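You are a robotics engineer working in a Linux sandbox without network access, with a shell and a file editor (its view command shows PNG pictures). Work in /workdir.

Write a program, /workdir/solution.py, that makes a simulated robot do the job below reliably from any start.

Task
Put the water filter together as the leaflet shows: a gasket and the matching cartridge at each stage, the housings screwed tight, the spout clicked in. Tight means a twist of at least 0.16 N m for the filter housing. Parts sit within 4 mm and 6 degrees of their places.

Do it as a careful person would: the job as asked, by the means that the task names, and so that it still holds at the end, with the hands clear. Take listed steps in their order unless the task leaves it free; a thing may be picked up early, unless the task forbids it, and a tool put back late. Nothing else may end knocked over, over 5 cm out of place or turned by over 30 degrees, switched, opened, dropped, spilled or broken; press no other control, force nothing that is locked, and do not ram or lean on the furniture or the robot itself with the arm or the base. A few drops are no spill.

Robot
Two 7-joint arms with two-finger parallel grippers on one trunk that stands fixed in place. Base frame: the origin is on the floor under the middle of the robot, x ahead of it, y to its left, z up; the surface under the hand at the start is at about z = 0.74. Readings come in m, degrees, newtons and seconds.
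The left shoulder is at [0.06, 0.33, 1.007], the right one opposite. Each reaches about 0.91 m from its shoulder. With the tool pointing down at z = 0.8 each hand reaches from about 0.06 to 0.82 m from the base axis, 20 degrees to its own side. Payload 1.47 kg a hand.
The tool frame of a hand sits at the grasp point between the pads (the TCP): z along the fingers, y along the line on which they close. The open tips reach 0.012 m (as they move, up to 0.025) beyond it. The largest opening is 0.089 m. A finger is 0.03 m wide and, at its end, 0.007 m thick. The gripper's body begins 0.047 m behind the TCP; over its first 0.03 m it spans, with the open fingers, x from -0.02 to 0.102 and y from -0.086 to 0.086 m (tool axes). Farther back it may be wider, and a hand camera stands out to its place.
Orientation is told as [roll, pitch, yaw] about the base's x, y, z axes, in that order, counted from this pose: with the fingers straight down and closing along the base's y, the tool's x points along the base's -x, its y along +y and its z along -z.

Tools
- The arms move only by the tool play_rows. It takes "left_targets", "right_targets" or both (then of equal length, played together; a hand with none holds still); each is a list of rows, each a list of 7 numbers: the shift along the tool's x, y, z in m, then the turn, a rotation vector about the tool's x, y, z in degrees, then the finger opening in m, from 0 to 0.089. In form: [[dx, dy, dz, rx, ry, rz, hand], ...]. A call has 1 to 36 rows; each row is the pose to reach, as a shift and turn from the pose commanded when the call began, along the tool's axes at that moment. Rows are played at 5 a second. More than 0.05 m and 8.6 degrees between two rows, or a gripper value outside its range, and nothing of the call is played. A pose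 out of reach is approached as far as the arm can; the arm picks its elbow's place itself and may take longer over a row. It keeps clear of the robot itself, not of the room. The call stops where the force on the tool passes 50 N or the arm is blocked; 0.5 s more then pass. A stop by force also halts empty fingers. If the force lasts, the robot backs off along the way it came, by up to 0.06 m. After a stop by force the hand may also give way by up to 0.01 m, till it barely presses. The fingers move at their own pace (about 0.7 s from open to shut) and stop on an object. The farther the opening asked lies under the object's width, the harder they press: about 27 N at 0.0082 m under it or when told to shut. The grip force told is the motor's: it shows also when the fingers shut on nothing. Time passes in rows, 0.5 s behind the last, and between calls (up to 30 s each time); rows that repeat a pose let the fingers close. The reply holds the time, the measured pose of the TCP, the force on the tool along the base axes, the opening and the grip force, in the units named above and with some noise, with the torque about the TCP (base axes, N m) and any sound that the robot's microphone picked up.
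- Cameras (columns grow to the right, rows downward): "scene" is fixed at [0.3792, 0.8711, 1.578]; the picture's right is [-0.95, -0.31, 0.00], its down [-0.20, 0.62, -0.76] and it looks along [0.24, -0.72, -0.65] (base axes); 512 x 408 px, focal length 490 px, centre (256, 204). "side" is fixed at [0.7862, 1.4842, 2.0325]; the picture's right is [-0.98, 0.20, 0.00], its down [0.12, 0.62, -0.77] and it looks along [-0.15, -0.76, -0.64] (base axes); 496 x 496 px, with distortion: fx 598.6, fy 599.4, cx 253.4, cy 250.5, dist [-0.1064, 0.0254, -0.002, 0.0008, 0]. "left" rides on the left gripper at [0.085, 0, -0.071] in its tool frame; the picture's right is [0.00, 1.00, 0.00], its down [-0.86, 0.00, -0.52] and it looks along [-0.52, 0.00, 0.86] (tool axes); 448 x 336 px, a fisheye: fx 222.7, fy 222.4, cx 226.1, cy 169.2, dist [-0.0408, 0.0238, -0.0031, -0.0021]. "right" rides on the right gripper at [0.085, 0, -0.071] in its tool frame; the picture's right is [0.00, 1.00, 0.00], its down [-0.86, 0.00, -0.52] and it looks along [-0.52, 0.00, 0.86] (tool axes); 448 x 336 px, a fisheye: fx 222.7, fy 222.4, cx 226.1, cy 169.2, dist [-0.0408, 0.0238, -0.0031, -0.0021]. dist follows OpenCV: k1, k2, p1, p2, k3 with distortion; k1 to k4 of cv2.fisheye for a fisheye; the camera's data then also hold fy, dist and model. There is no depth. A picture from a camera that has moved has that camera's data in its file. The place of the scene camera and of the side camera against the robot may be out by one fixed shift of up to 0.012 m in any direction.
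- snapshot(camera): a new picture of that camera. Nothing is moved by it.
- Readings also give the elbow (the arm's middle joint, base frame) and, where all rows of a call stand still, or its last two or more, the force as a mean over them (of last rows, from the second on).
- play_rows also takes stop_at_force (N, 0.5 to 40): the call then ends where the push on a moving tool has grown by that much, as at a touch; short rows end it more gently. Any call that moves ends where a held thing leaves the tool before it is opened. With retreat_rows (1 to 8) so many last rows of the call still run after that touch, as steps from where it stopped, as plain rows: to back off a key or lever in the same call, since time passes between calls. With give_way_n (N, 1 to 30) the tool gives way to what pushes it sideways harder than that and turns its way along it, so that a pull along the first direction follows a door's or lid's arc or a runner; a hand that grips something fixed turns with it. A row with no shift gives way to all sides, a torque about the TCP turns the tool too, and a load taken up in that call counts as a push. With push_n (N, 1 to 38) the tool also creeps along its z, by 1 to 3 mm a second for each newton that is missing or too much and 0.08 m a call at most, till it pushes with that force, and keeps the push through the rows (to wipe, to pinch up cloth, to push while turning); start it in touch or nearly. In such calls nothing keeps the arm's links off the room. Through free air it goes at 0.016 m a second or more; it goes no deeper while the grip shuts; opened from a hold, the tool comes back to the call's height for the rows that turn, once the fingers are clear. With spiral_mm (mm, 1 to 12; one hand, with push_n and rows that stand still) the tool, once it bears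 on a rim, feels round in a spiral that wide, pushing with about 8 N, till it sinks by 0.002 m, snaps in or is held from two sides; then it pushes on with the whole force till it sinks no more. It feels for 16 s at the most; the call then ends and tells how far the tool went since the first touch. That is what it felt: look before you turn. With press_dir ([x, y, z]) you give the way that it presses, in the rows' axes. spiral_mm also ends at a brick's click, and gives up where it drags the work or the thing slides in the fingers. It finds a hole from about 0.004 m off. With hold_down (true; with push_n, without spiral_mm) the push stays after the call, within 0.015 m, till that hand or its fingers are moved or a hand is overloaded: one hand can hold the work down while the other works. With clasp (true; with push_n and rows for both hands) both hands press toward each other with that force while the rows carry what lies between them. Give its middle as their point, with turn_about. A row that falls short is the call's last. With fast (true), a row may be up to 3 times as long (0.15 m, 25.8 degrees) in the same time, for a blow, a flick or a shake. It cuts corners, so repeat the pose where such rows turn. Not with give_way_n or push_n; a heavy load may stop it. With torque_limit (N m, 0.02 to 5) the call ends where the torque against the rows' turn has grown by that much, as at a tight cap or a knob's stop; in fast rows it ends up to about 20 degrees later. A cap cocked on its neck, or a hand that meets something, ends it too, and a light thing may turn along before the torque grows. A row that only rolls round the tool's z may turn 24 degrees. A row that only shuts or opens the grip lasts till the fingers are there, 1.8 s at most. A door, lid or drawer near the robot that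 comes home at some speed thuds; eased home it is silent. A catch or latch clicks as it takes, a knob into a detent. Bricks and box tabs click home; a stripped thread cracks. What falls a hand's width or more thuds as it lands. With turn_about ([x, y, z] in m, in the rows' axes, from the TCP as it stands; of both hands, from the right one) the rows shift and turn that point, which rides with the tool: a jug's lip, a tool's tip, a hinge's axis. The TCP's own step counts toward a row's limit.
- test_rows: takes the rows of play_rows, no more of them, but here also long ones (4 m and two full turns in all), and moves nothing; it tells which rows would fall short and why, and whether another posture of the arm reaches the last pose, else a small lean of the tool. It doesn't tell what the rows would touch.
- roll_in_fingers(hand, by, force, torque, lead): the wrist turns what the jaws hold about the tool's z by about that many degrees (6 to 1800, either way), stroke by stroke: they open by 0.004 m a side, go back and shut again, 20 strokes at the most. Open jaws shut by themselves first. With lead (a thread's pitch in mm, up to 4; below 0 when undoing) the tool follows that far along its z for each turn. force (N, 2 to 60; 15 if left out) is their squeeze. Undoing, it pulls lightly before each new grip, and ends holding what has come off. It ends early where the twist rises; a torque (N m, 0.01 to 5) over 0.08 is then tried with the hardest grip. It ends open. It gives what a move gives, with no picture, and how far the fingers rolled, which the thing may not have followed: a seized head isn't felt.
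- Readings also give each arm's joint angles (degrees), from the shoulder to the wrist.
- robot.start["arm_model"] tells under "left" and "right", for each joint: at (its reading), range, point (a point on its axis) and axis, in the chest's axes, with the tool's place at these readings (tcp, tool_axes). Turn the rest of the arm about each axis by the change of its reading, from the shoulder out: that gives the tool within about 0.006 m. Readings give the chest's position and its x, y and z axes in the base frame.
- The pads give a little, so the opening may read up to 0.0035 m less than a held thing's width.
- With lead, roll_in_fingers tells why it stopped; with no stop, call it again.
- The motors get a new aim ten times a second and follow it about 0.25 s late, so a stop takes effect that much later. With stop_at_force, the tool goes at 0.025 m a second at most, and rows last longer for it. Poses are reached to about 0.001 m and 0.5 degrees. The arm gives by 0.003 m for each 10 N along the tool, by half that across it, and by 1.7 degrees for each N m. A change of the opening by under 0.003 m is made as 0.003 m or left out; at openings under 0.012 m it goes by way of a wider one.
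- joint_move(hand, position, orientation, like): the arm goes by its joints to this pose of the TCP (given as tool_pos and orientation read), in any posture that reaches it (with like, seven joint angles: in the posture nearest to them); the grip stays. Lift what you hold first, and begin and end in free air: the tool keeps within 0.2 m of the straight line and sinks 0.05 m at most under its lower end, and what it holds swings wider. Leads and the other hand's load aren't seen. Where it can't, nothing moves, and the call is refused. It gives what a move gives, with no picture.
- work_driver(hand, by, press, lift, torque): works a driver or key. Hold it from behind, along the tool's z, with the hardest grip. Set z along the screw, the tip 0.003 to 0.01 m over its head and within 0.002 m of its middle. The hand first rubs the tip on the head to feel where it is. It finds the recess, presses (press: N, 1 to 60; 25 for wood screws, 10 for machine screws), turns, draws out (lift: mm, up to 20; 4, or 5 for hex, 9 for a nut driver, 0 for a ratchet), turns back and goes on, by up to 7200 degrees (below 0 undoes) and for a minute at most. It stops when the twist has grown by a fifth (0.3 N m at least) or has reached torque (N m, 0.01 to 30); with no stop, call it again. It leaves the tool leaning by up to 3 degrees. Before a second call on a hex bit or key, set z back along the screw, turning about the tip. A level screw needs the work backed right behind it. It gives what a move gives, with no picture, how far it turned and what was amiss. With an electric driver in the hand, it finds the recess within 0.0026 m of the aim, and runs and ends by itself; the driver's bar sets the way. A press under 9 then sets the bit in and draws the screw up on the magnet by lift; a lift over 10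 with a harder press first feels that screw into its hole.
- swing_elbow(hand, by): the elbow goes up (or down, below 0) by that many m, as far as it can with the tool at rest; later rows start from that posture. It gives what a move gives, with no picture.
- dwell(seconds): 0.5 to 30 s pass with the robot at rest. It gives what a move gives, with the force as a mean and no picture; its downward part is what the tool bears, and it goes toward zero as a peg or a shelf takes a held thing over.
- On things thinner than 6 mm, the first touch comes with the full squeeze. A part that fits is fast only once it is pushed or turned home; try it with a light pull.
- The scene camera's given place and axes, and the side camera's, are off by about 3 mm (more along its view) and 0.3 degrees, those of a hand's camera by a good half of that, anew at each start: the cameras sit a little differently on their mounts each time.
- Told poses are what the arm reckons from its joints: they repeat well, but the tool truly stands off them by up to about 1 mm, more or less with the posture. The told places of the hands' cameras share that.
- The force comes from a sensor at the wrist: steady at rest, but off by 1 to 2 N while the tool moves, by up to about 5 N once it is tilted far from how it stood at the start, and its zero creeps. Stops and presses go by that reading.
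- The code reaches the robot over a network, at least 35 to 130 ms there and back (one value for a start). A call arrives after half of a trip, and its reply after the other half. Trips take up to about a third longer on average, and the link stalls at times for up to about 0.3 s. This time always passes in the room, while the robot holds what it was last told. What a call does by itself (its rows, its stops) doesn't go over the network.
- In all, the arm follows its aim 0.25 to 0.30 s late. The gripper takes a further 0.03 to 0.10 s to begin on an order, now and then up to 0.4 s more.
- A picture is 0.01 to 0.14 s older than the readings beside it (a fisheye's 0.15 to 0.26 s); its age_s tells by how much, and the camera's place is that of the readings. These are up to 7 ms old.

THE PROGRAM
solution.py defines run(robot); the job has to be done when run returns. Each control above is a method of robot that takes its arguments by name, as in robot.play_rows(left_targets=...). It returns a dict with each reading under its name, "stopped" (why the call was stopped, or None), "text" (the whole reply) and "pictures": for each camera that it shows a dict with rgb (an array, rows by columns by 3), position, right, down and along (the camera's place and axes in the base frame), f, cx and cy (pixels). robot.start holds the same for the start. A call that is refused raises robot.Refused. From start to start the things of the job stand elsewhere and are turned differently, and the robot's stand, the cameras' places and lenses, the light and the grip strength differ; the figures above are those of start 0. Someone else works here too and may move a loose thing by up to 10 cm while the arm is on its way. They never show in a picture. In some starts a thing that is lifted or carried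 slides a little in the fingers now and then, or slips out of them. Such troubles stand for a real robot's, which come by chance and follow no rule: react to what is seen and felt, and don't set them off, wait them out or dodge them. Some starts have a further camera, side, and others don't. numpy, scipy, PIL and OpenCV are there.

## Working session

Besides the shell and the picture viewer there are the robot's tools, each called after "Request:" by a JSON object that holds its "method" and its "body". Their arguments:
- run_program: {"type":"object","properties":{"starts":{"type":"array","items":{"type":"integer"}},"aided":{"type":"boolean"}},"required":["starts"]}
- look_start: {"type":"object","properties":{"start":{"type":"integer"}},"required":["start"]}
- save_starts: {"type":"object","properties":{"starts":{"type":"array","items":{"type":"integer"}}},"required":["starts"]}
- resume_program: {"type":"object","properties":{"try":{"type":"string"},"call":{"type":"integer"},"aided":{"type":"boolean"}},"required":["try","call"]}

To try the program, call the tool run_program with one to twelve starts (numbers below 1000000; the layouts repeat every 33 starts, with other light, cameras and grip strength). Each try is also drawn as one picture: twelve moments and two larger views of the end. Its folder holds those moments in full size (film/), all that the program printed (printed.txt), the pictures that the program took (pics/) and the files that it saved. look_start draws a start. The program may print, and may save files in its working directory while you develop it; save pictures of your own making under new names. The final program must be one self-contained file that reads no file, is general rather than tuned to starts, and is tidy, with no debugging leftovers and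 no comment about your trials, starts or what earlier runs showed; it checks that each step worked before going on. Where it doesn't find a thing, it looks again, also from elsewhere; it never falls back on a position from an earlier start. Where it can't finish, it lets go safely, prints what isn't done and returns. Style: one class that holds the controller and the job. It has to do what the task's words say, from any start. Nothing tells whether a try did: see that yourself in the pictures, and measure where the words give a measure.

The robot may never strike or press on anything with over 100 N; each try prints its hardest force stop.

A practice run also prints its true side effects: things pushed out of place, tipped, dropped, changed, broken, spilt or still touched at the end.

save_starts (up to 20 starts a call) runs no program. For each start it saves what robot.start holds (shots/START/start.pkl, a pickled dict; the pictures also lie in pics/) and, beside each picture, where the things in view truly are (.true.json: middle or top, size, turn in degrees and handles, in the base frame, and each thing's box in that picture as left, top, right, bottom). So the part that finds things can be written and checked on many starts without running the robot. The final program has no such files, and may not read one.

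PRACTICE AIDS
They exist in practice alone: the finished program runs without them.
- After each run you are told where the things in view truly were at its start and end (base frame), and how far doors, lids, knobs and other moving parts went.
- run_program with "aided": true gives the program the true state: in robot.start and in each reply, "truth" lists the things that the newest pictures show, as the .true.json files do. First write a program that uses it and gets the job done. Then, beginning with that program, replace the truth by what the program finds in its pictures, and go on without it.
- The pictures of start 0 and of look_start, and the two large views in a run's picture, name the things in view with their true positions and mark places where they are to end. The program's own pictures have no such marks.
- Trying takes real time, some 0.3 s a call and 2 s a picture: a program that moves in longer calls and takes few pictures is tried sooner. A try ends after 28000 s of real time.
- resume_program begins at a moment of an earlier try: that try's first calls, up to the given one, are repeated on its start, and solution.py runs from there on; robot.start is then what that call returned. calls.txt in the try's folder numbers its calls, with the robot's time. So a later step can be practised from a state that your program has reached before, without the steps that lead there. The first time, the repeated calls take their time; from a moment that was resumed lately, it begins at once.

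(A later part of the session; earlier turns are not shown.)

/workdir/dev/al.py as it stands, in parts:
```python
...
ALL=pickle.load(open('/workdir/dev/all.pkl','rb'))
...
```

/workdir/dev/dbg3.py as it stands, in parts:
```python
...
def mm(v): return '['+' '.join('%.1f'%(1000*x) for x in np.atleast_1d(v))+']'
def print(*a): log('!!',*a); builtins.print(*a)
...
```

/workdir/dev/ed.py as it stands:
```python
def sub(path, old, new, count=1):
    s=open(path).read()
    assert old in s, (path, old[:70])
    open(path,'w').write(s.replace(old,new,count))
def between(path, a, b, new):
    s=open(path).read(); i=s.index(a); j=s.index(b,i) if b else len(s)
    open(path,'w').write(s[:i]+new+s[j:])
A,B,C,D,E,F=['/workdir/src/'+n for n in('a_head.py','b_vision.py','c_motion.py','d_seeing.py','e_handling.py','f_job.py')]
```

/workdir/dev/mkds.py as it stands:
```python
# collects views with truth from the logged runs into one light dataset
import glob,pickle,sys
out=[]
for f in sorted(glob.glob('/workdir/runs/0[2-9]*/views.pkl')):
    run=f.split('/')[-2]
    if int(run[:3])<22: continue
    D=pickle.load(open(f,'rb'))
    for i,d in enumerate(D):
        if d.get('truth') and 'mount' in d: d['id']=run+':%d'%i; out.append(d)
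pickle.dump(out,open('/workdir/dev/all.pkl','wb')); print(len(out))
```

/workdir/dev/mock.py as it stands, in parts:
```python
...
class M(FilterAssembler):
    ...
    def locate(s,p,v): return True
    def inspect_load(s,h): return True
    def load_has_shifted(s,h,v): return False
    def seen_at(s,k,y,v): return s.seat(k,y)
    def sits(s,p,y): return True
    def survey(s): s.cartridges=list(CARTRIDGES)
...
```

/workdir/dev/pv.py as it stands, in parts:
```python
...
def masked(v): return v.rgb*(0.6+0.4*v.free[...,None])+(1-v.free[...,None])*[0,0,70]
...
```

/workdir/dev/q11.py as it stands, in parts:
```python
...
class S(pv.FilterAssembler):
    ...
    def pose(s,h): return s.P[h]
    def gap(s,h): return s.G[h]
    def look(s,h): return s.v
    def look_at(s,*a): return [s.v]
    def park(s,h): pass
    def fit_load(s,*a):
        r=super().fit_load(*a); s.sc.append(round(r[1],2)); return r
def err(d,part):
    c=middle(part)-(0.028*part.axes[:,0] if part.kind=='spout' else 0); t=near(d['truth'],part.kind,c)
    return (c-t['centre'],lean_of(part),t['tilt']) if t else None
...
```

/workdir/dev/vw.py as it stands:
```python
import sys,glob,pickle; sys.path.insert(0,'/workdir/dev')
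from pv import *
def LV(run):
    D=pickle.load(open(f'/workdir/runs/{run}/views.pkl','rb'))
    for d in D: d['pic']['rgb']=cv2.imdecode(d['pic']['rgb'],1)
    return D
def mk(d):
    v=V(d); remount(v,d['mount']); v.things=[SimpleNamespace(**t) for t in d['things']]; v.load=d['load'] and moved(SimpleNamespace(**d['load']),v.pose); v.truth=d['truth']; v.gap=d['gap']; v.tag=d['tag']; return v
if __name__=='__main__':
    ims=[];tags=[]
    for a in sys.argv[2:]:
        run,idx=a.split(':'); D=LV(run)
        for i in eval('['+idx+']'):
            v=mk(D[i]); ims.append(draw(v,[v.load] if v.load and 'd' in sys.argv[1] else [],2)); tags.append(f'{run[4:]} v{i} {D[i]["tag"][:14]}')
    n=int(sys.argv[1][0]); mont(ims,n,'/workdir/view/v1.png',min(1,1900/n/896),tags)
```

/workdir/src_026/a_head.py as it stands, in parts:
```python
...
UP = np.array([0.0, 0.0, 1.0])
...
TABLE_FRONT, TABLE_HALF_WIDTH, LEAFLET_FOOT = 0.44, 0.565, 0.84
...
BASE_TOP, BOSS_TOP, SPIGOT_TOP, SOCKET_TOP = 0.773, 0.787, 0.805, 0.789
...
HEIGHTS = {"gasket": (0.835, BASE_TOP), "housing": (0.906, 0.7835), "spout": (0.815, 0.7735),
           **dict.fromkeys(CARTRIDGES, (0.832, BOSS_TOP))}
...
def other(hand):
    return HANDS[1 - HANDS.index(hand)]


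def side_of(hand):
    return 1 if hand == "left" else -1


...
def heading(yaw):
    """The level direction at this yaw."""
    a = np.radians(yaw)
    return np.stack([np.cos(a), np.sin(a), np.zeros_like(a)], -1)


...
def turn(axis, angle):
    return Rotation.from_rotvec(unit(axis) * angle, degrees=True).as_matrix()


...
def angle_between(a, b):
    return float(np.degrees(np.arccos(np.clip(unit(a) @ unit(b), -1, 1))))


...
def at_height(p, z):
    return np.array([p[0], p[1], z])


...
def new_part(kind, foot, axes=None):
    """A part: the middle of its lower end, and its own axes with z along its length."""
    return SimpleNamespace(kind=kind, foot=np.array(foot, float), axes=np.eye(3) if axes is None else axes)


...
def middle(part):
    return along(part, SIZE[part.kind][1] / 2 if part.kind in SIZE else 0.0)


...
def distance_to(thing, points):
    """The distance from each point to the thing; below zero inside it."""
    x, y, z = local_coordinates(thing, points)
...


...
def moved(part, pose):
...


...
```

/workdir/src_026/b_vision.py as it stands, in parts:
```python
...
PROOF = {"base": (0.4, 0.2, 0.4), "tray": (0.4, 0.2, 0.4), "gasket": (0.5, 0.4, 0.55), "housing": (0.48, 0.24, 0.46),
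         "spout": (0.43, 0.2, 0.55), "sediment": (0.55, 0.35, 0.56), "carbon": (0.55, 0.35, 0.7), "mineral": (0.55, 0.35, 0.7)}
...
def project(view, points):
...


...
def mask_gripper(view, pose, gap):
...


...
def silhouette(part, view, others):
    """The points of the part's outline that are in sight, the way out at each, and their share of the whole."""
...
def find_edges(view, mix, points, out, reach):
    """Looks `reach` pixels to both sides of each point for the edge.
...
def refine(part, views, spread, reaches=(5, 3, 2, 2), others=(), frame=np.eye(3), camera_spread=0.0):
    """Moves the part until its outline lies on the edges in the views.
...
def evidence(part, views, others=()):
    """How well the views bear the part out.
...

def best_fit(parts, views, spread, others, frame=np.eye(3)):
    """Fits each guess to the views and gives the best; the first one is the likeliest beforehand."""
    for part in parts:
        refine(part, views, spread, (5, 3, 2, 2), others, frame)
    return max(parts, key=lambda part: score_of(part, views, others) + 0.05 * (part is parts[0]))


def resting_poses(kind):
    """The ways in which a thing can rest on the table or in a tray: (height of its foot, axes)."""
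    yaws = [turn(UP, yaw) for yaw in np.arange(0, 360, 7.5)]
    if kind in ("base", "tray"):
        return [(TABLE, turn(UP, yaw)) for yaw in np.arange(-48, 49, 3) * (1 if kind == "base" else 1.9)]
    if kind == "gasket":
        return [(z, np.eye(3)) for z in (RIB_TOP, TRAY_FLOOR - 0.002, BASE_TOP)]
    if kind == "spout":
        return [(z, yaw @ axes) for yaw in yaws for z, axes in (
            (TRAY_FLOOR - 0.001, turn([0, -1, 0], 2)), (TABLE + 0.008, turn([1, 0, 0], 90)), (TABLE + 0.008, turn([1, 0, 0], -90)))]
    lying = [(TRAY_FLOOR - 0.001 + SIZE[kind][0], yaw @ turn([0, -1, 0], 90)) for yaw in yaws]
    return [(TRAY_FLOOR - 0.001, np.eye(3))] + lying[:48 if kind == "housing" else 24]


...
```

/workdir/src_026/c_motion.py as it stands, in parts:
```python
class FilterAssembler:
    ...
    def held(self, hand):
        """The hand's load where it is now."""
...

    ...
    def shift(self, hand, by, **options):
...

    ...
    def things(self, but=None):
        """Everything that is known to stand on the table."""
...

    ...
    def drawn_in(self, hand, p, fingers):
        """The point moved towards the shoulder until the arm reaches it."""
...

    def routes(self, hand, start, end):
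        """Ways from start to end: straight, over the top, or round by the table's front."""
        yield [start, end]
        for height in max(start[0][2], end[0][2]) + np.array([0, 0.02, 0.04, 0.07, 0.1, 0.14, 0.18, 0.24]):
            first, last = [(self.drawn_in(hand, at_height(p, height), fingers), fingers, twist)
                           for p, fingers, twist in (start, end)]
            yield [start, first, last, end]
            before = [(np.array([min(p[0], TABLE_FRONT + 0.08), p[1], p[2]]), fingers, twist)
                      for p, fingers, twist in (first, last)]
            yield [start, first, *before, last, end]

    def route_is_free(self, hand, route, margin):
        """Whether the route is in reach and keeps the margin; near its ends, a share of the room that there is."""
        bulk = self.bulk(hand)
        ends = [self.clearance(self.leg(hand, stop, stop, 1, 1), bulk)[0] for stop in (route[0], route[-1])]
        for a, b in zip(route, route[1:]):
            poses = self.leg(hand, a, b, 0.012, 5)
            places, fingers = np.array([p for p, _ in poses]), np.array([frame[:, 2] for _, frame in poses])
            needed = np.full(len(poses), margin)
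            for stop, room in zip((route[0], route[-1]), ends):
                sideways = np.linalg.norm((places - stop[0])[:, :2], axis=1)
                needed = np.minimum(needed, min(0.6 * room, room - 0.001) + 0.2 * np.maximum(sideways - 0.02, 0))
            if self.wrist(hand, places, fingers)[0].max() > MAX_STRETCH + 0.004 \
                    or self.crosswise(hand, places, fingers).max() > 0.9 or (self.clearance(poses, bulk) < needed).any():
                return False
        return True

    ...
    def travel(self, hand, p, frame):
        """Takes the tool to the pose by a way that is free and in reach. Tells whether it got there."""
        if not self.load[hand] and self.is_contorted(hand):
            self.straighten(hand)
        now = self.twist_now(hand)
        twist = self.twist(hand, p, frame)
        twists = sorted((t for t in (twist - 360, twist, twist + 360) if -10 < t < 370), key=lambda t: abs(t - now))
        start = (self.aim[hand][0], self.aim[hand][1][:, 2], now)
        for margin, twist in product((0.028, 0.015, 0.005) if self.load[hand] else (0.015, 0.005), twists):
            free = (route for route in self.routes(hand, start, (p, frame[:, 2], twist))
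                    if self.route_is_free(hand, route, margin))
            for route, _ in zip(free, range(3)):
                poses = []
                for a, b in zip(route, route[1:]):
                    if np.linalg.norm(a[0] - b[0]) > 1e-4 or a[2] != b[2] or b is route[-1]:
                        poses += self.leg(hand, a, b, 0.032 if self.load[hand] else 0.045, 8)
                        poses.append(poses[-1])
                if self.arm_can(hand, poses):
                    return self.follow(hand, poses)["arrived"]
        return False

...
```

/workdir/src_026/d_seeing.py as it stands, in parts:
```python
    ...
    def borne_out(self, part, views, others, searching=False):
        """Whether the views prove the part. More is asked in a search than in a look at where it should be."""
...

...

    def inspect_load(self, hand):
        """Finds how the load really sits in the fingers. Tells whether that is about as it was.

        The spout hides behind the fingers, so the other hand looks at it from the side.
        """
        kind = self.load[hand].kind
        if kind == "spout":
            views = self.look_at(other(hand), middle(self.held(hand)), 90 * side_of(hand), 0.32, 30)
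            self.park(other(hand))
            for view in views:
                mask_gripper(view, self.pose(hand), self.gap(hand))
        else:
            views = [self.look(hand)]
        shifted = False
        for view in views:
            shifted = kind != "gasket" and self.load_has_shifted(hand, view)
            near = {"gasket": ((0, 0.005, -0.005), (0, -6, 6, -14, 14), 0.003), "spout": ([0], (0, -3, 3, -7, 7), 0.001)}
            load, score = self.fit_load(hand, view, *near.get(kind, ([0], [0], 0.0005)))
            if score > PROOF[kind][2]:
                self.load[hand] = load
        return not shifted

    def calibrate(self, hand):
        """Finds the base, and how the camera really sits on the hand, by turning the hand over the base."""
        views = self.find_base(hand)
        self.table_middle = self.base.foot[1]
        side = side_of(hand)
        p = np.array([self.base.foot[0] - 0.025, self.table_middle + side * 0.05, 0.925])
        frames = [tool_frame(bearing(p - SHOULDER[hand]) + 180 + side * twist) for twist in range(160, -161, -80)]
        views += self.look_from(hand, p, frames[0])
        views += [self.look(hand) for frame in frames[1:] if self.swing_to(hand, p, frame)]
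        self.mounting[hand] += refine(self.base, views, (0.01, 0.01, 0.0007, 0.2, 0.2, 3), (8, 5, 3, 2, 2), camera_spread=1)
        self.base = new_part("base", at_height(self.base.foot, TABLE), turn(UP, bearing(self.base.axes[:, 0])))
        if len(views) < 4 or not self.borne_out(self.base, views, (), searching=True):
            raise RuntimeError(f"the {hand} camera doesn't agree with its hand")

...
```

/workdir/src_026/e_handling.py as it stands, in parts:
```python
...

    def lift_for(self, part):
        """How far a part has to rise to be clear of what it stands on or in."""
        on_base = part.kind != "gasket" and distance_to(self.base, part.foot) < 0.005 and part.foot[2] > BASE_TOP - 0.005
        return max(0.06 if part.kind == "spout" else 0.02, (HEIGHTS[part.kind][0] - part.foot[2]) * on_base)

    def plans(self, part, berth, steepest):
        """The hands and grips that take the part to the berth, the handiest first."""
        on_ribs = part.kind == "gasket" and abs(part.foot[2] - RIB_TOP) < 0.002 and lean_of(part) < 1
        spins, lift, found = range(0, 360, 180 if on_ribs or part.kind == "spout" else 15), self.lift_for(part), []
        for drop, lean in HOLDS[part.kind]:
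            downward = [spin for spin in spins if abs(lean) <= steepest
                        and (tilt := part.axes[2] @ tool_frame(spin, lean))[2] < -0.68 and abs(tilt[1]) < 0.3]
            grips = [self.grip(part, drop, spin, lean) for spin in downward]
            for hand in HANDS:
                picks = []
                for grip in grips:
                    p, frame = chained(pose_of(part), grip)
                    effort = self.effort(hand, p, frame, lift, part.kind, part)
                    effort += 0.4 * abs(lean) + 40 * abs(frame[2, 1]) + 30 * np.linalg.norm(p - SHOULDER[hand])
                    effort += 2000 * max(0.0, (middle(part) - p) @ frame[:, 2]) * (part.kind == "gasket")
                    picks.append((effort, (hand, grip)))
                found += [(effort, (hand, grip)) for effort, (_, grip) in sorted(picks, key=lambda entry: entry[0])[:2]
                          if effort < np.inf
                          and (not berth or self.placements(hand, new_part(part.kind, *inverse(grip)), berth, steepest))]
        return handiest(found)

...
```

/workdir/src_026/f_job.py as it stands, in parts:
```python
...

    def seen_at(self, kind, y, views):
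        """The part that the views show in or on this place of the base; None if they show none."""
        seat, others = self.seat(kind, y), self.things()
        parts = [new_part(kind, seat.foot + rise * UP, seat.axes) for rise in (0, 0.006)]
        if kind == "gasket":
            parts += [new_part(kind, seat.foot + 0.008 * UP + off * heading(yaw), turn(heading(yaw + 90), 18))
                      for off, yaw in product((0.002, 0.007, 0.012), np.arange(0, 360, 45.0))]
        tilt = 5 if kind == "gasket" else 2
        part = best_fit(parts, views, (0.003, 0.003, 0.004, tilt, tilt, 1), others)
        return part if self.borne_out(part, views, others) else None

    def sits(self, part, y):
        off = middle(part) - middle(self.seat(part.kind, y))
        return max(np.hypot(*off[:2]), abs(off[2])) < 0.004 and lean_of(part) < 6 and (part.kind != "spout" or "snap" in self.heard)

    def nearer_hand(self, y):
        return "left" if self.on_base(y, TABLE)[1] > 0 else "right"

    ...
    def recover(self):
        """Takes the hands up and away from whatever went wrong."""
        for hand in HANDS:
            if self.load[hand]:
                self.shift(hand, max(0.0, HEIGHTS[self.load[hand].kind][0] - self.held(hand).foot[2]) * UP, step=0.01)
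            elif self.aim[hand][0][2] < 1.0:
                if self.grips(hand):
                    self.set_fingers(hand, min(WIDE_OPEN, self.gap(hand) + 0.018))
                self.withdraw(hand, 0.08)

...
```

View /workdir/view/v1.png

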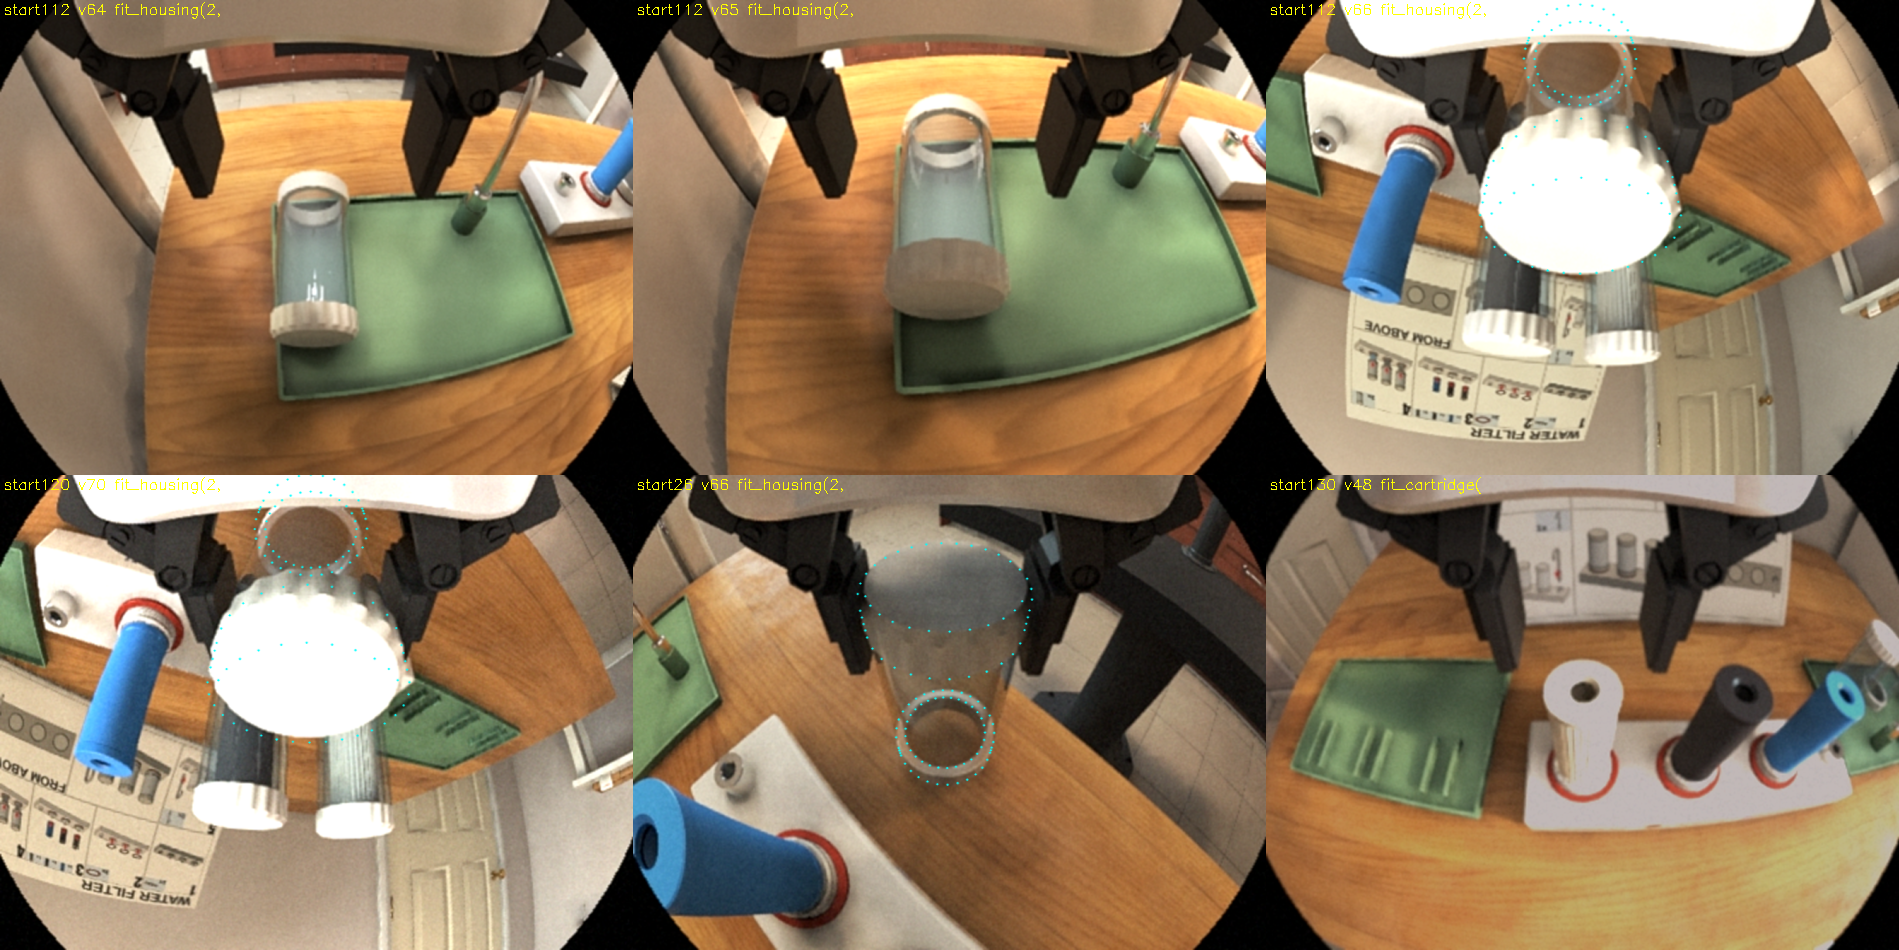

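```bash
cd /workdir/dev; python3 mkds.py; cat > q13.py <<'EOF'
from q11 import *
ims=[]
for i in ('026_start112:66','026_start120:70'):
    d=[d for d in ALL if d['id']==i][0]; s=S(d); h=d['hand']; v=s.v
    res=[]
    for sw in range(-40,41,5):
        l,sc=s.fit_load(h,v,np.arange(-0.006,0.031,0.006),[sw],0.003); p=moved(l,s.pose(h)); e=err(d,p)
        res.append((sw,sc,p)); print(sw,'%.2f'%sc,mm(e[0]),'%.1f/%s'%e[1:],np.round(evidence(p,[v],s.things()),2))
    for p in (max(res,key=lambda r:r[1])[2],min(res,key=lambda r:np.linalg.norm(err(d,r[2])[0]))[2]):
        im=cv2.resize(np.clip(masked(v)*0.8,0,255).astype(np.uint8),None,fx=3,fy=3,interpolation=cv2.INTER_CUBIC)
        P,out,_=silhouette(p,v,s.things()); _,off,tr=find_edges(v,None,P,out,2)
        for u,g in zip(project(v,P),tr*(abs(off)<1)): cv2.circle(im,tuple(int(round(x*16)) for x in (u+0.5)*3-0.5),35,(0,200,0) if g>0.5 else (255,0,0),-1,cv2.LINE_AA,4)
        ims.append(im[:640,460:900])
cv2.imwrite('/workdir/view/v1.png',np.hstack(ims)[...,::-1])
EOF
python3 q13.py
```

```text
3242
-40 0.38 [-18.5 -11.3 6.7] 39.9/5 [0.29 0.13 0.5 ]
-35 0.40 [-16.6 -10.1 5.2] 35.3/5 [0.26 0.16 0.49]
-30 0.33 [-14.5 -8.7 3.8] 29.8/5 [0.15 0.07 0.52]
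-25 0.25 [-8.6 -5.5 14.8] 24.6/5 [0.34 0.21 0.08]
-20 0.41 [-11.1 -6.8 1.6] 19.8/5 [0.24 0.2  0.41]
-15 0.51 [-8.2 -5.0 3.3] 15.4/5 [0.24 0.34 0.35]
-10 0.45 [-7.9 -5.3 -0.0] 8.9/5 [0.31 0.23 0.45]
-5 0.58 [-6.2 -4.2 -0.2] 1.7/5 [0.26 0.33 0.51]
0 0.57 [-2.8 -2.3 2.1] 0.9/5 [0.38 0.37 0.4 ]
5 0.90 [-0.8 -0.8 1.0] 5.3/5 [0.41 0.69 0.43]
10 0.65 [1.2 -0.1 1.1] 10.7/5 [0.37 0.54 0.22]
15 0.87 [1.7 0.2 2.4] 17.1/5 [0.26 0.63 0.49]
20 1.02 [1.9 0.3 3.7] 20.5/5 [0.24 0.72 0.6 ]
25 0.88 [2.4 0.7 5.5] 25.2/5 [0.16 0.56 0.63]
30 0.00 [3.8 1.4 7.1] 29.6/5 [0.14 0.71 0.65]
35 0.00 [5.5 2.6 8.6] 33.7/5 [0.14 0.64 0.62]
40 0.00 [6.2 3.3 8.5] 38.9/5 [0.11 0.09 0.61]
-40 0.42 [-21.9 -12.3 7.3] 40.3/7 [0.23 0.21 0.43]
-35 0.43 [-17.7 -9.9 9.2] 35.1/7 [0.25 0.2  0.46]
-30 0.36 [-13.7 -7.7 12.2] 30.3/7 [0.27 0.22 0.28]
-25 0.36 [-17.6 -9.6 1.4] 23.9/7 [0.21 0.21 0.3 ]
-20 0.53 [-16.5 -9.1 2.0] 17.1/7 [0.21 0.27 0.52]
-15 0.50 [-11.4 -6.5 1.9] 15.9/7 [0.22 0.33 0.35]
-10 0.59 [-10.0 -5.3 1.5] 9.7/7 [0.27 0.32 0.54]
-5 0.62 [-8.2 -4.2 4.7] 5.4/7 [0.29 0.37 0.49]
0 0.65 [-6.2 -3.1 2.8] 2.0/7 [0.29 0.42 0.46]
5 0.78 [-2.9 -1.6 1.7] 6.4/7 [0.35 0.52 0.52]
10 1.04 [-3.5 -1.7 2.3] 9.7/7 [0.22 0.73 0.61]
15 1.15 [-0.7 -0.1 3.0] 17.2/7 [0.21 0.8  0.7 ]
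20 1.15 [1.1 0.9 2.8] 18.8/7 [0.19 0.8  0.7 ]
25 0.00 [-0.5 0.1 6.9] 25.8/7 [0.13 0.77 0.69]
30 0.00 [1.3 1.0 8.4] 30.1/7 [0.13 0.77 0.69]
35 0.00 [2.7 1.9 10.3] 34.2/7 [0.13 0.69 0.73]
40 0.00 [4.1 2.7 10.3] 39.1/7 [0.1  0.09 0.67]
```

View /workdir/view/v1.png

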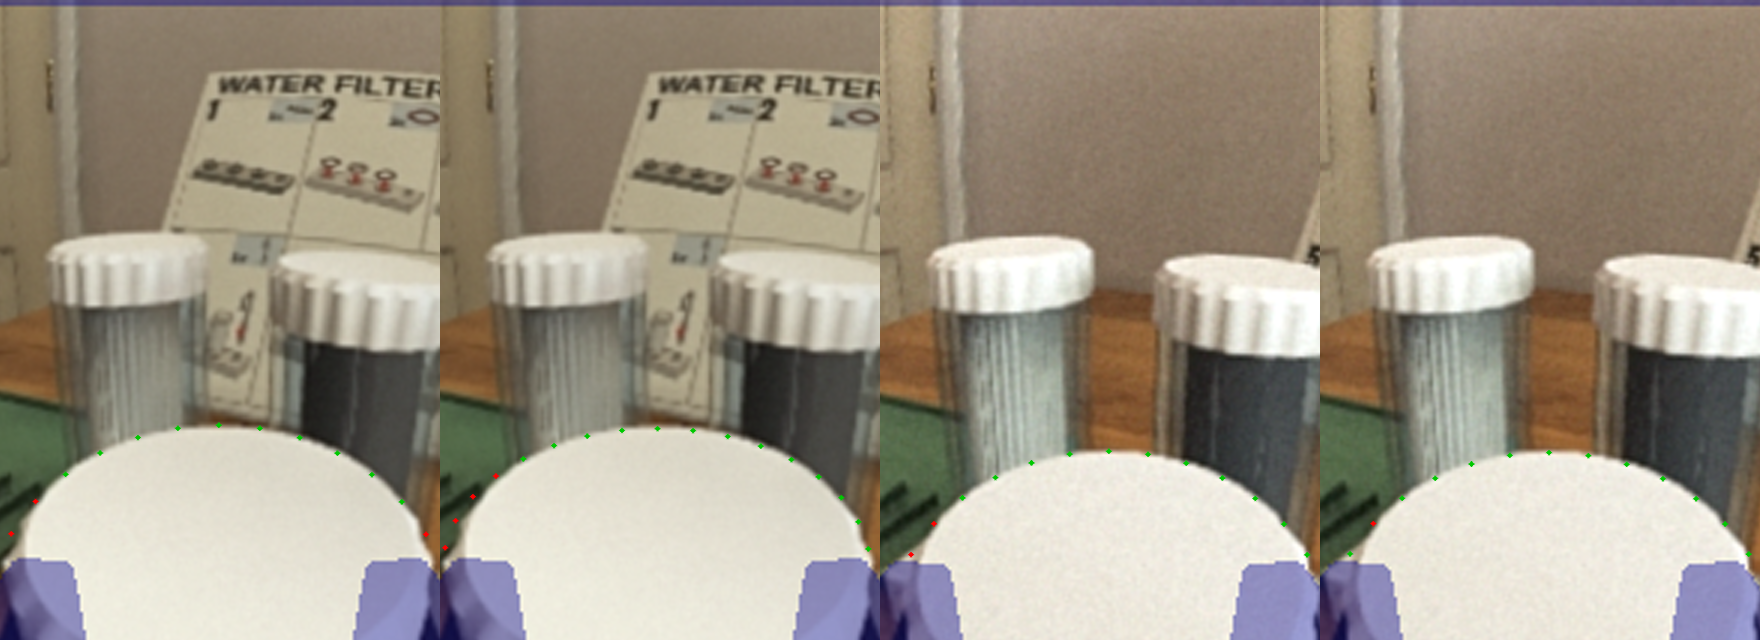

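```bash
cd /workdir; for f in $(grep -l "slipped out" runs/0[2-9]*/log.txt); do echo "== $f"; grep -E " grip |slipped|held thing left|lower to" $f | awk '/ grip /{n++; g=$0} /held thing left/{h=$1" "$6" "$7} /lower to/{l=$1} /slipped/{print n, g, "| left at", h, "| last lower", l, "|", $0}' | sed -e 's/miss.*Fz//' | cut -c1-190; done; awk '/slipped/,/SET DOWN|screw/' runs/026_start29/log.txt | grep -v "NO 3" | cut -c1-150 | head -24
```

```text
== runs/022_start0/log.txt
3    180/136 grip left gasket lean 0 twist 357 gap 0.0332 3.3 miss [0.0 0.2 0.8] | left at 182/137 row 3 | last lower 162/120 | !! Trying again: the gasket slipped out of the fingers.
== runs/023_start0/log.txt
2    167/128 grip left gasket lean 8 twist 191 gap 0.0568 27.2  0.4 | left at 170/131 row 3 | last lower 105/77 | !! Trouble: the gasket slipped out of the fingers.
3    223/167 grip left gasket lean 2 twist 117 gap 0.0556 27.2  0.0 | left at 226/170 row 3 | last lower 105/77 | !! Trouble: the gasket slipped out of the fingers.
4    265/202 grip right gasket lean 9 twist 193 gap 0.0556 27.4  0.4 | left at 268/205 row 4 | last lower 105/77 | !! Trouble: the gasket slipped out of the fingers.
5    318/241 grip right gasket lean 2 twist 266 gap 0.056 26.9  0.3 | left at 321/244 row 6 | last lower 105/77 | !! Trouble: the gasket slipped out of the fingers.
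== runs/023_start17/log.txt
2    158/127 grip right gasket lean 2 twist 112 gap 0.055 23.0  -0.4 | left at 160/130 row 5 | last lower 102/78 | !! Trouble: the gasket slipped out of the fingers.
3    195/161 grip right gasket lean 0 twist 111 gap 0.055 22.9  0.6 | left at !! was stopped: | last lower 102/78 | !! Trouble: the gasket slipped out of the fingers.
4    240/204 grip right gasket lean 19 twist 253 gap 0.057 22.5  0.3 | left at 241/205 row 3 | last lower 102/78 | !! Trouble: the gasket slipped out of the fingers.
5    275/236 grip right gasket lean 3 twist 21 gap 0.057 22.3  0.5 | left at 278/239 row 3 | last lower 102/78 | !! Trouble: the gasket slipped out of the fingers.
6    315/270 grip right gasket lean 6 twist 338 gap 0.0557 22.8  1.5 | left at 317/273 row 4 | last lower 102/78 | !! Trouble: the gasket slipped out of the fingers.
== runs/023_start30/log.txt
2    153/127 grip right gasket lean 3 twist 238 gap 0.0552 25.5  1.2 | left at 156/130 row 3 | last lower 98/78 | !! Trouble: the gasket slipped out of the fingers.
3    197/164 grip right gasket lean 1 twist 312 gap 0.0563 26.3  0.0 | left at 200/167 row 3 | last lower 98/78 | !! Trouble: the gasket slipped out of the fingers.
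== runs/023_start41/log.txt
2    162/128 grip left gasket lean 3 twist 36 gap 0.0552 21.9  0.1 | left at 165/131 row 4 | last lower 108/80 | !! Trouble: the gasket slipped out of the fingers.
3    210/163 grip left gasket lean 1 twist 352 gap 0.0565 22.0  0.3 | left at 212/166 row 3 | last lower 108/80 | !! Trouble: the gasket slipped out of the fingers.
4    252/196 grip left gasket lean 2 twist 124 gap 0.0567 21.1  -0.4 | left at 254/199 row 4 | last lower 108/80 | !! Trouble: the gasket slipped out of the fingers.
== runs/023_start45/log.txt
2    172/132 grip left gasket lean 1 twist 31 gap 0.0559 23.9  0.3 | left at !! was stopped: | last lower 113/82 | !! Trouble: the gasket slipped out of the fingers.
3    221/177 grip right gasket lean 3 twist 245 gap 0.0567 24.3  0.9 | left at 224/180 row 3 | last lower 113/82 | !! Trouble: the gasket slipped out of the fingers.
== runs/023_start51/log.txt
2    162/129 grip right gasket lean 3 twist 263 gap 0.0568 28.2  0.4 | left at 165/132 row 6 | last lower 108/80 | !! Trouble: the gasket slipped out of the fingers.
== runs/025_start100/log.txt
4    207/158 grip left mineral lean 10 twist 128 gap 0.0357 27.9  0.0 | left at 218/165 row 4 | last lower 188/142 | !! Trouble: the mineral slipped out of the fingers.
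== runs/025_start104/log.txt
3    166/128 grip left gasket lean 0 twist 352 gap 0.0333 2.0  2.2 | left at  | last lower 148/113 | !! Trouble: the gasket slipped out of the fingers.
== runs/025_start108/log.txt
4    233/181 grip left mineral lean 10 twist 230 gap 0.0376 27.7  0.3 | left at 237/184 row 14 | last lower 198/152 | !! Trouble: the mineral slipped out of the fingers.
== runs/025_start112/log.txt
1    100/72 grip left gasket lean 4 twist 9 gap 0.0328 2.6  2.4 | left at  | last lower  | !! Trouble: the gasket slipped out of the fingers.
5    295/215 grip left carbon lean 0 twist 323 gap 0.0352 27.9  0.5 | left at 302/218 row 23 | last lower 277/199 | !! Trouble: the carbon slipped out of the fingers.
== runs/025_start116/log.txt
3    201/149 grip left gasket lean 8 twist 49 gap 0.0376 16.1  3.8 | left at !! was stopped: | last lower 185/135 | !! Trouble: the gasket slipped out of the fingers.
4    236/181 grip left gasket lean 6 twist 65 gap 0.0572 27.9  0.5 | left at 237/182 row 3 | last lower 185/135 | !! Trouble: the gasket slipped out of the fingers.
== runs/025_start129/log.txt
4    221/161 grip left mineral lean 10 twist 331 gap 0.0372 27.8  1.2 | left at 228/164 row 26 | last lower 202/145 | !! Trouble: the mineral slipped out of the fingers.
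== runs/025_start131/log.txt
5    311/224 grip left carbon lean 0 twist 21 gap 0.0378 28.5  -0.4 | left at 315/227 row 16 | last lower 274/207 | !! Trouble: the carbon slipped out of the fingers.
== runs/026_start120/log.txt
5    266/199 grip left carbon lean 0 twist 66 gap 0.038 26.8  0.9 | left at 273/202 row 23 | last lower 248/183 | !! Trouble: the carbon slipped out of the fingers.
== runs/026_start29/log.txt
9    500/311 grip right housing lean 10 twist 201 gap 0.0581 25.7  0.6 | left at 503/314 row 5 | last lower 389/280 | !! Trouble: the housing slipped out of the fingers.
!! Trouble: the housing slipped out of the fingers.
     v58 housing NO 2 ev 0.85 0.28 -0.07 sc 0.24 [645.4 17.4 842.3] err [0.4 -89.6 4.3] tilt 1.2/0
   519/325 scan (-0.35,) {}
     v61 tray OK 3 ev 0.90 0.92 0.87 sc 1.35 [710.2 -365.0 740.0] err [0.2 0.0 0.0] tilt 0.0/0 yaw 2.9/3.0
     v61 housing OK 3 ev 0.97 0.63 0.26 sc 0.76 [724.5 -441.3 774.6] err [-0.5 -0.3 1.6] tilt 89.5/90
     v61 spout OK 3 ev 0.99 0.68 0.41 sc 0.88 [656.4 -324.4 836.7] err [0.4 -0.4 -1.0] tilt 1.5/2 yaw 2.1/3.0
     v61 housing OK 3 ev 0.99 0.80 0.48 sc 1.04 [739.0 -361.0 804.5] err [1.0 0.0 0.5] tilt 0.0/0
     v62 housing OK 1 ev 0.63 0.78 0.60 sc 1.09 [738.7 -360.3 804.5] err [0.7 0.7 0.5] tilt 0.0/0
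     v63 housing OK 1 ev 0.76 0.77 0.57 sc 1.05 [738.9 -360.4 804.5] err [0.9 0.6 0.5] tilt 0.0/0
   547/349 grip right housing lean 10 twist 263 gap 0.0581 26.3 miss [0.3 0.5 0.3] Fz 0.5
   559/353 lower to [728.0] got [524.7 -0.2 740.4] F [0.0, -0.3, 0.1] gap 0.0581 25.5 lean 10 twist 237
       fit_load v64 1 1 score 0.76 err [0.0 -0.1 -0.1] tilt 0.4/0
       fit_load v64 1 1 score 0.76 err [0.0 -0.1 -0.2] tilt 0.4/0
     in hand change True [-1.0 0.1 -0.2] [ 0.2 -0.3  0.1]
     v65 base OK 1 ev 0.66 0.67 0.47 sc 0.91 [644.7 -12.0 740.0] err [-0.3 -1.0 0.0] tilt 0.0/0 yaw -0.1/0.0
       fit_load v65 1 1 score 0.81 err [0.5 -0.2 -0.1] tilt 0.4/1
   575/364 lower to [808.5] got [645.1 17.9 807.9] F [0.1, -0.2, -0.8] gap 0.0581 25.3 lean 10 twist 226
   579/365 lower to [775.5] got [645.6 18.9 783.2] F [1.0, 0.2, 0.5] gap 0.0581 25.5 lean 10 twist 226
     v66 housing OK 1 ev 0.76 0.72 0.40 sc 0.92 [645.3 18.4 843.2] err [0.3 0.4 -0.8] tilt 0.7/0
582/368 screw_housing(1,) cpu 21
```

```bash
cd /workdir/dev; python3 - <<'EOF'
from ed import *
# visibility-weighted comparison of guesses
between(B,"def best_fit(","def resting_poses",'''def best_fit(parts, views, spread, others, frame=np.eye(3)):
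    """Fits each guess to the views and gives the one that explains the most; the first is the likeliest beforehand."""
    def merit(part):
        refine(part, views, spread, (5, 3, 2, 2), others, frame)
        share, edges, contrast = evidence(part, views, others)
        return share * (edges + contrast / 2 - 0.2 + 0.05 * (part is parts[0]))

    return max(parts, key=merit)


''')
# helper view for side holds
between(D,"    def inspect_load(","    def calibrate(",'''    def inspect_load(self, hand):
        """Finds how the load really sits in the fingers. Tells whether that is about as it was.

        The fingers hide the spout, and the palm a part that is held by its side: the other hand looks at those.
        """
        load = self.load[hand]
        if load.kind == "spout" or angle_between(load.axes[:, 2], -UP) > 35:
            views = self.look_at(other(hand), middle(self.held(hand)), 90 * side_of(hand), 0.32, 30)
            self.park(other(hand))
            for view in views:
                mask_gripper(view, self.pose(hand), self.gap(hand))
        else:
            views = [self.look(hand)]
        shifted = False
        for view in views:
            if load.kind == "gasket":
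                near = (0, 0.005, -0.005), (0, -6, 6, -14, 14), 0.003
            else:
                shifted = self.load_has_shifted(hand, view)
                near = [0], [0] if view.hand == hand else (0, -3, 3, -7, 7), 0.0005
            fitted, score = self.fit_load(hand, view, *near)
            if score > PROOF[load.kind][2]:
                self.load[hand] = fitted
        return not shifted

''')
between(F,"    def seen_at(","    def sits(",'''    def seen_at(self, kind, y, views):
        """The part that the views show in or on this place of the base; None if they show none.

        One view doesn't tell the height of a tall part, which then is the one that was felt.
        """
        seat, others = self.seat(kind, y), self.things()
        parts, spread = [seat], (0.002, 0.002, 0.0005, 1, 1, 1)
        if kind == "gasket" or len(views) > 1:
            parts.append(new_part(kind, seat.foot + 0.006 * UP, seat.axes))
            spread = (0.003, 0.003, 0.004, 5, 5, 1)
        if kind == "gasket":
            parts += [new_part(kind, seat.foot + 0.008 * UP + off * heading(yaw), turn(heading(yaw + 90), 18))
                      for off, yaw in product((0.002, 0.007, 0.012), np.arange(0, 360, 45.0))]
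        part = best_fit(parts, views, spread, others)
        return part if self.borne_out(part, views, others) else None

''')
between(C,"    def routes(","    def route_is_free(",'''    def routes(self, hand, start, end, aside):
        """Ways from start to end: straight, over the top, or round by the table's front; after a step aside."""
        for way in heading(np.arange(0, 360, 45.0 if aside else 360.0)):
            out = (start[0] + aside * way, *start[1:])
            yield [start, out, end]
            for height in max(start[0][2], end[0][2]) + np.array([0, 0.02, 0.04, 0.07, 0.1, 0.14, 0.18, 0.24]):
                first, last = [(self.drawn_in(hand, at_height(p, height), fingers), fingers, twist)
                               for p, fingers, twist in (out, end)]
                yield [start, out, first, last, end]
                before = [(np.array([min(p[0], TABLE_FRONT + 0.08), p[1], p[2]]), fingers, twist)
                          for p, fingers, twist in (first, last)]
                yield [start, out, first, *before, last, end]

''')
sub(C,'''        for margin, twist in product((0.028, 0.015, 0.005) if self.load[hand] else (0.015, 0.005), twists):
            free = (route for route in self.routes(hand, start, (p, frame[:, 2], twist))
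''','''        manners = [(0.028, 0), (0.015, 0), (0.005, 0), (0.005, 0.045)] if self.load[hand] else [(0.015, 0), (0.005, 0)]
        for (margin, aside), twist in product(manners, twists):
            free = (route for route in self.routes(hand, start, (p, frame[:, 2], twist), aside)
''')
between(E,"    def lift_for(","    def plans(",'''    def lift_for(self, part):
        """How far a part has to rise to be clear of what it stands on or in."""
        on_base = distance_to(self.base, at_height(part.foot, BASE_TOP)) < 0.001
        return max(0.06 if part.kind == "spout" else 0.02, (HEIGHTS[part.kind][0] - part.foot[2]) * on_base)

''')
sub(F,'''                self.shift(hand, max(0.0, HEIGHTS[self.load[hand].kind][0] - self.held(hand).foot[2]) * UP, step=0.01)
''','''                if self.held(hand).foot[2] < HEIGHTS[self.load[hand].kind][0] - 0.002:
                    self.shift(hand, self.lift_for(self.held(hand)) * UP, step=0.01)
''')
EOF
export OMP_NUM_THREADS=1; python3 mock.py "[22,32,2,3]" 2>&1 | grep -v "put together" | cut -c1-220; timeout 500 python3 q11.py gasket,spout,housing 2>&1 | grep -v -E "025_start1(20|27|01)" | sed -e 's/np.float64//g' | cut -c1-170
```

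```text
<string>:593: UserWarning: Gimbal lock detected. Setting third angle to zero since it is not possible to uniquely determine all angles.
22 [61] t 705 cpu 8 gL:4 gL:0 gL:0 mL:10 cL:0 sL:10 hR:18 hL:0 hR:10 hL:0 hR:15 RELAY(90) hR:0 hR:0 sR:2
32 [49] t 691 cpu 6 gL:8 gL:0 gL:0 mL:18 cL:0 sL:0 hR:10 hL:0 hR:10 hR:0 hR:15 RELAY(90) hR:0 hR:0 sR:2
2 [-86] t 727 cpu 7 gL:0 gL:0 gL:0 mL:10 cL:0 sL:0 hR:0 RELAY(0) hL:0 hL:0 hR:18 hL:0 x hR:21 RELAY(75) hL:0 hL:0 sR:2
3 [91] t 734 cpu 6 gL:0 gL:0 gL:0 mL:0 cL:0 sL:0 hR:10 RELAY(10) hL:0 hL:0 hR:18 hL:0 hR:15 RELAY(90) hL:0 hL:0 sR:2
gasket 100 xy [1.  1.8 2.5] z [0.5 1.1 2.5] tilt [0.6 1.3 2.8] score [0.78 1.17 1.37]
spout 33 xy [1.  2.4 3.4] z [ 1.   2.9 12.9] tilt [0.4 0.8 1.2] score [0.68 0.7  0.85]
    023_start30:43 False [(0.57), (0.83), (0.85)] [0.2 -0.4 18.8] -> [0.6 -0.4 0.5] tilt 0.6/1 [526.6 -150.5 747.3]
    023_start41:53 True [(0.75), (0.68)] [3.2 0.2 -12.9] -> [1.0 0.1 -12.9] tilt 0.3/1 [521.6 -80.2 765.5]
    023_start41:56 False [(0.5), (0.8), (0.81)] [3.0 1.0 -22.9] -> [0.5 0.7 -11.4] tilt 3.5/4 [516.8 -80.9 775.6]
    023_start51:36 True [(0.7), (0.89)] [0.1 -1.2 -1.7] -> [2.3 -1.2 -1.1] tilt 0.1/1 [527.4 -220.9 765.4]
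    023_start51:39 True [(0.99), (0.99)] [2.3 -0.3 -0.0] -> [3.1 -0.4 1.8] tilt 3.6/4 [519.1 -220.1 765.7]
    023_start51:42 True [(0.74), (0.71)] [5.0 -0.5 -9.5] -> [2.4 -0.6 -9.8] tilt 0.7/1 [523.3 -221.1 765.0]
    024_start51:46 True [(0.92), (0.93)] [3.9 -1.9 -2.4] -> [2.9 -1.9 -2.3] tilt 0.2/1 [523.6 -219.8 765.1]
    025_start100:89 False [(0.47), (0.94), (0.93)] [-6.6 -0.5 -0.6] -> [1.1 -0.2 1.7] tilt 2.5/2 [537.1 -150.7 768.5]
housing 207 xy [ 1.   4.2 37.1] z [ 0.6  9.6 13.9] tilt [ 0.4  3.7 49.7] score [0.1  0.27 0.9 ]
    022_start2:73 True [(0.65), (0.65)] [-1.9 0.0 1.8] -> [-2.9 -0.3 1.8] tilt 1.1/1 [524.2 -0.0 764.3]
    022_start30:53 True [(0.67), (0.62)] [1.1 0.3 -0.8] -> [-3.0 -0.9 -0.6] tilt 1.3/1 [518.7 -1.2 764.9]
    022_start30:64 True [(0.74), (0.62)] [-1.5 -2.1 -0.3] -> [-2.5 -2.8 -0.5] tilt 1.2/0 [525.2 0.2 765.1]
    025_start100:64 True [(1.03), (1.04)] [-0.8 1.3 -3.7] -> [-0.5 1.7 -3.6] tilt 1.5/0 [525.8 79.2 763.9]
    025_start100:83 True [(0.81), (0.74)] [0.9 -1.4 5.7] -> [-0.8 0.4 5.6] tilt 0.9/0 [642.9 -71.3 896.1]
    025_start108:62 True [(0.82), (0.8)] [-1.9 -0.8 3.4] -> [-3.0 -1.0 3.2] tilt 0.6/1 [644.6 154.2 895.7]
    025_start108:77 True [(0.66), (0.66)] [-1.1 -2.1 5.6] -> [0.7 -0.6 5.5] tilt 2.0/1 [643.2 -22.2 896.1]
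    025_start129:67 True [(0.62), (0.58)] [-0.6 -0.5 -0.8] -> [-2.6 -1.1 -0.5] tilt 0.3/1 [524.5 -1.4 766.0]
    025_start129:72 True [(0.69), (0.61)] [-1.2 -3.5 -9.3] -> [-1.2 -3.1 -9.3] tilt 0.0/4 [644.8 16.9 896.2]
    025_start131:70 True [(0.81), (0.74)] [1.3 0.7 5.8] -> [-0.6 0.6 5.7] tilt 2.2/1 [642.1 57.4 896.2]
    026_start101:66 True [(0.82), (0.76)] [-2.2 0.4 2.0] -> [-4.1 -0.7 1.9] tilt 1.5/1 [521.6 -1.6 764.4]
    026_start112:57 True [(0.83), (0.79)] [-4.5 -1.6 4.2] -> [-5.4 -1.5 4.1] tilt 0.6/2 [524.1 0.1 765.6]
    026_start112:66 True [(0.64), (0.63)] [-3.6 -2.5 2.6] -> [-3.5 -2.5 2.6] tilt 1.1/5 [526.6 1.2 765.1]
    026_start120:70 False [(0.44), (1.04), (1.04)] [-6.1 -3.2 5.3] -> [-3.8 -2.0 2.4] tilt 9.6/7 [535.9 6.0 762.8]
    026_start25:63 True [(0.73), (0.73)] [-2.2 -0.8 2.7] -> [-3.0 -0.6 2.7] tilt 0.5/1 [524.4 0.3 765.2]
    026_start29:70 True [(0.73), (0.58)] [-1.3 0.1 3.6] -> [-3.5 -0.6 3.5] tilt 0.4/1 [522.1 -0.7 765.0]
```

```bash
cd /workdir; cat dev/x1.py; for r in 116 25 101; do grep -E "fit_spout" runs/026_start$r/log.txt; done; awk '/fit_spout/,0' runs/026_start25/log.txt | cut -c1-170; sed -n '405,412p' runs/026_start25/calls.txt | cut -c1-150; python3 dev/vw.py 3d 026_start25:-6,-5,-4,-3,-2,-1
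```

```text
class X(Dbg):
    def put_gasket_in(s,hand,y):
        s.lower_tips(hand,BOSS_TOP+0.003,0.005); s.glide(hand,rest=2); s.inspect_load(hand)
        a=(s.readings['time_s']*977.3)%360; r=0.002+0.009*((s.readings['time_s']*131.37)%1)
        s.settle(hand,*s.upright_at(hand,s.on_base(y,s.held(hand).foot[2])+r*heading(a))); log('   HANG',a,r,s.gap(hand))
    def ease_down(s,ring,y):
        o=s.glide
        def g(h,*a,**k):
            r=o(h,*a,**k); log('     ease',mm(s.pose(h)[0]),s.gap(h),s.squeeze(h),s.readings[h+'_wrist_force'],bool(r['stopped'])); return r
        s.glide=g
        try: return super().ease_down(ring,y)
        finally: del s.glide
    def steps(s):
        S=super().steps(); return S[:4]+[S[-1]]
def run(robot):
    s=X(robot); go(s,s.assemble)
752/377 fit_spout() cpu 19
771/407 fit_spout() cpu 19
857/440 fit_spout() cpu 26
771/407 fit_spout() cpu 19
     v70 spout OK 1 ev 0.99 0.58 0.58 sc 0.87 [664.0 -304.7 836.4] err [-0.9 -0.9 -1.2] tilt 1.3/2 yaw -5.7/-5.0
     v71 spout OK 1 ev 0.99 0.68 0.50 sc 0.93 [665.6 -303.7 836.4] err [0.7 0.4 -1.4] tilt 1.7/2 yaw -6.3/-5.0
   784/420 grip right spout lean 1 twist 170 gap 0.0087 27.9 miss [-0.9 0.2 0.7] Fz -0.3
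   792/424 lower to [728.0] got [525.7 -149.8 739.0] F [0.0, -0.8, 0.1] gap 0.0087 28.0 lean 0 twist 156
       fit_load v72 1 1 score 0.67 err [0.0 0.6 -0.7] tilt 1.1/0 yaw -1.9/-2.0
       fit_load v72 1 5 score 0.73 err [0.0 0.5 0.1] tilt 1.1/0 yaw -1.9/-2.0
     in hand change True [2.3 -0.1 -0.7] [ 0.   0.9 -0. ]
     v73 base OK 1 ev 0.33 0.94 0.89 sc 1.38 [645.2 -10.6 740.0] err [1.2 0.4 0.0] tilt 0.0/0 yaw -1.9/-2.0
   818/443 lower to [769.0] got [641.1 -144.3 776.0] F [-0.2, -1.0, -0.2] gap 0.0087 28.1 lean 0 twist 160
   819/444 play_rows ['heard: snap']
     v74 spout OK 1 ev 0.94 0.73 0.54 sc 1.00 [640.7 -144.3 867.0] err [0.7 1.2 -0.0] tilt 0.1/0 yaw -3.1/-1.0
825/448 clear_hands() cpu 20
!! The water filter is put together.
828/450 real 1646
405 699.7 s play_rows
406 769.7 s roll_in_fingers
407 771.6 s play_rows
408 771.7 s test_rows
409 773.7 s play_rows
410 773.7 s snapshot
411 773.8 s test_rows
412 775.0 s play_rows
```

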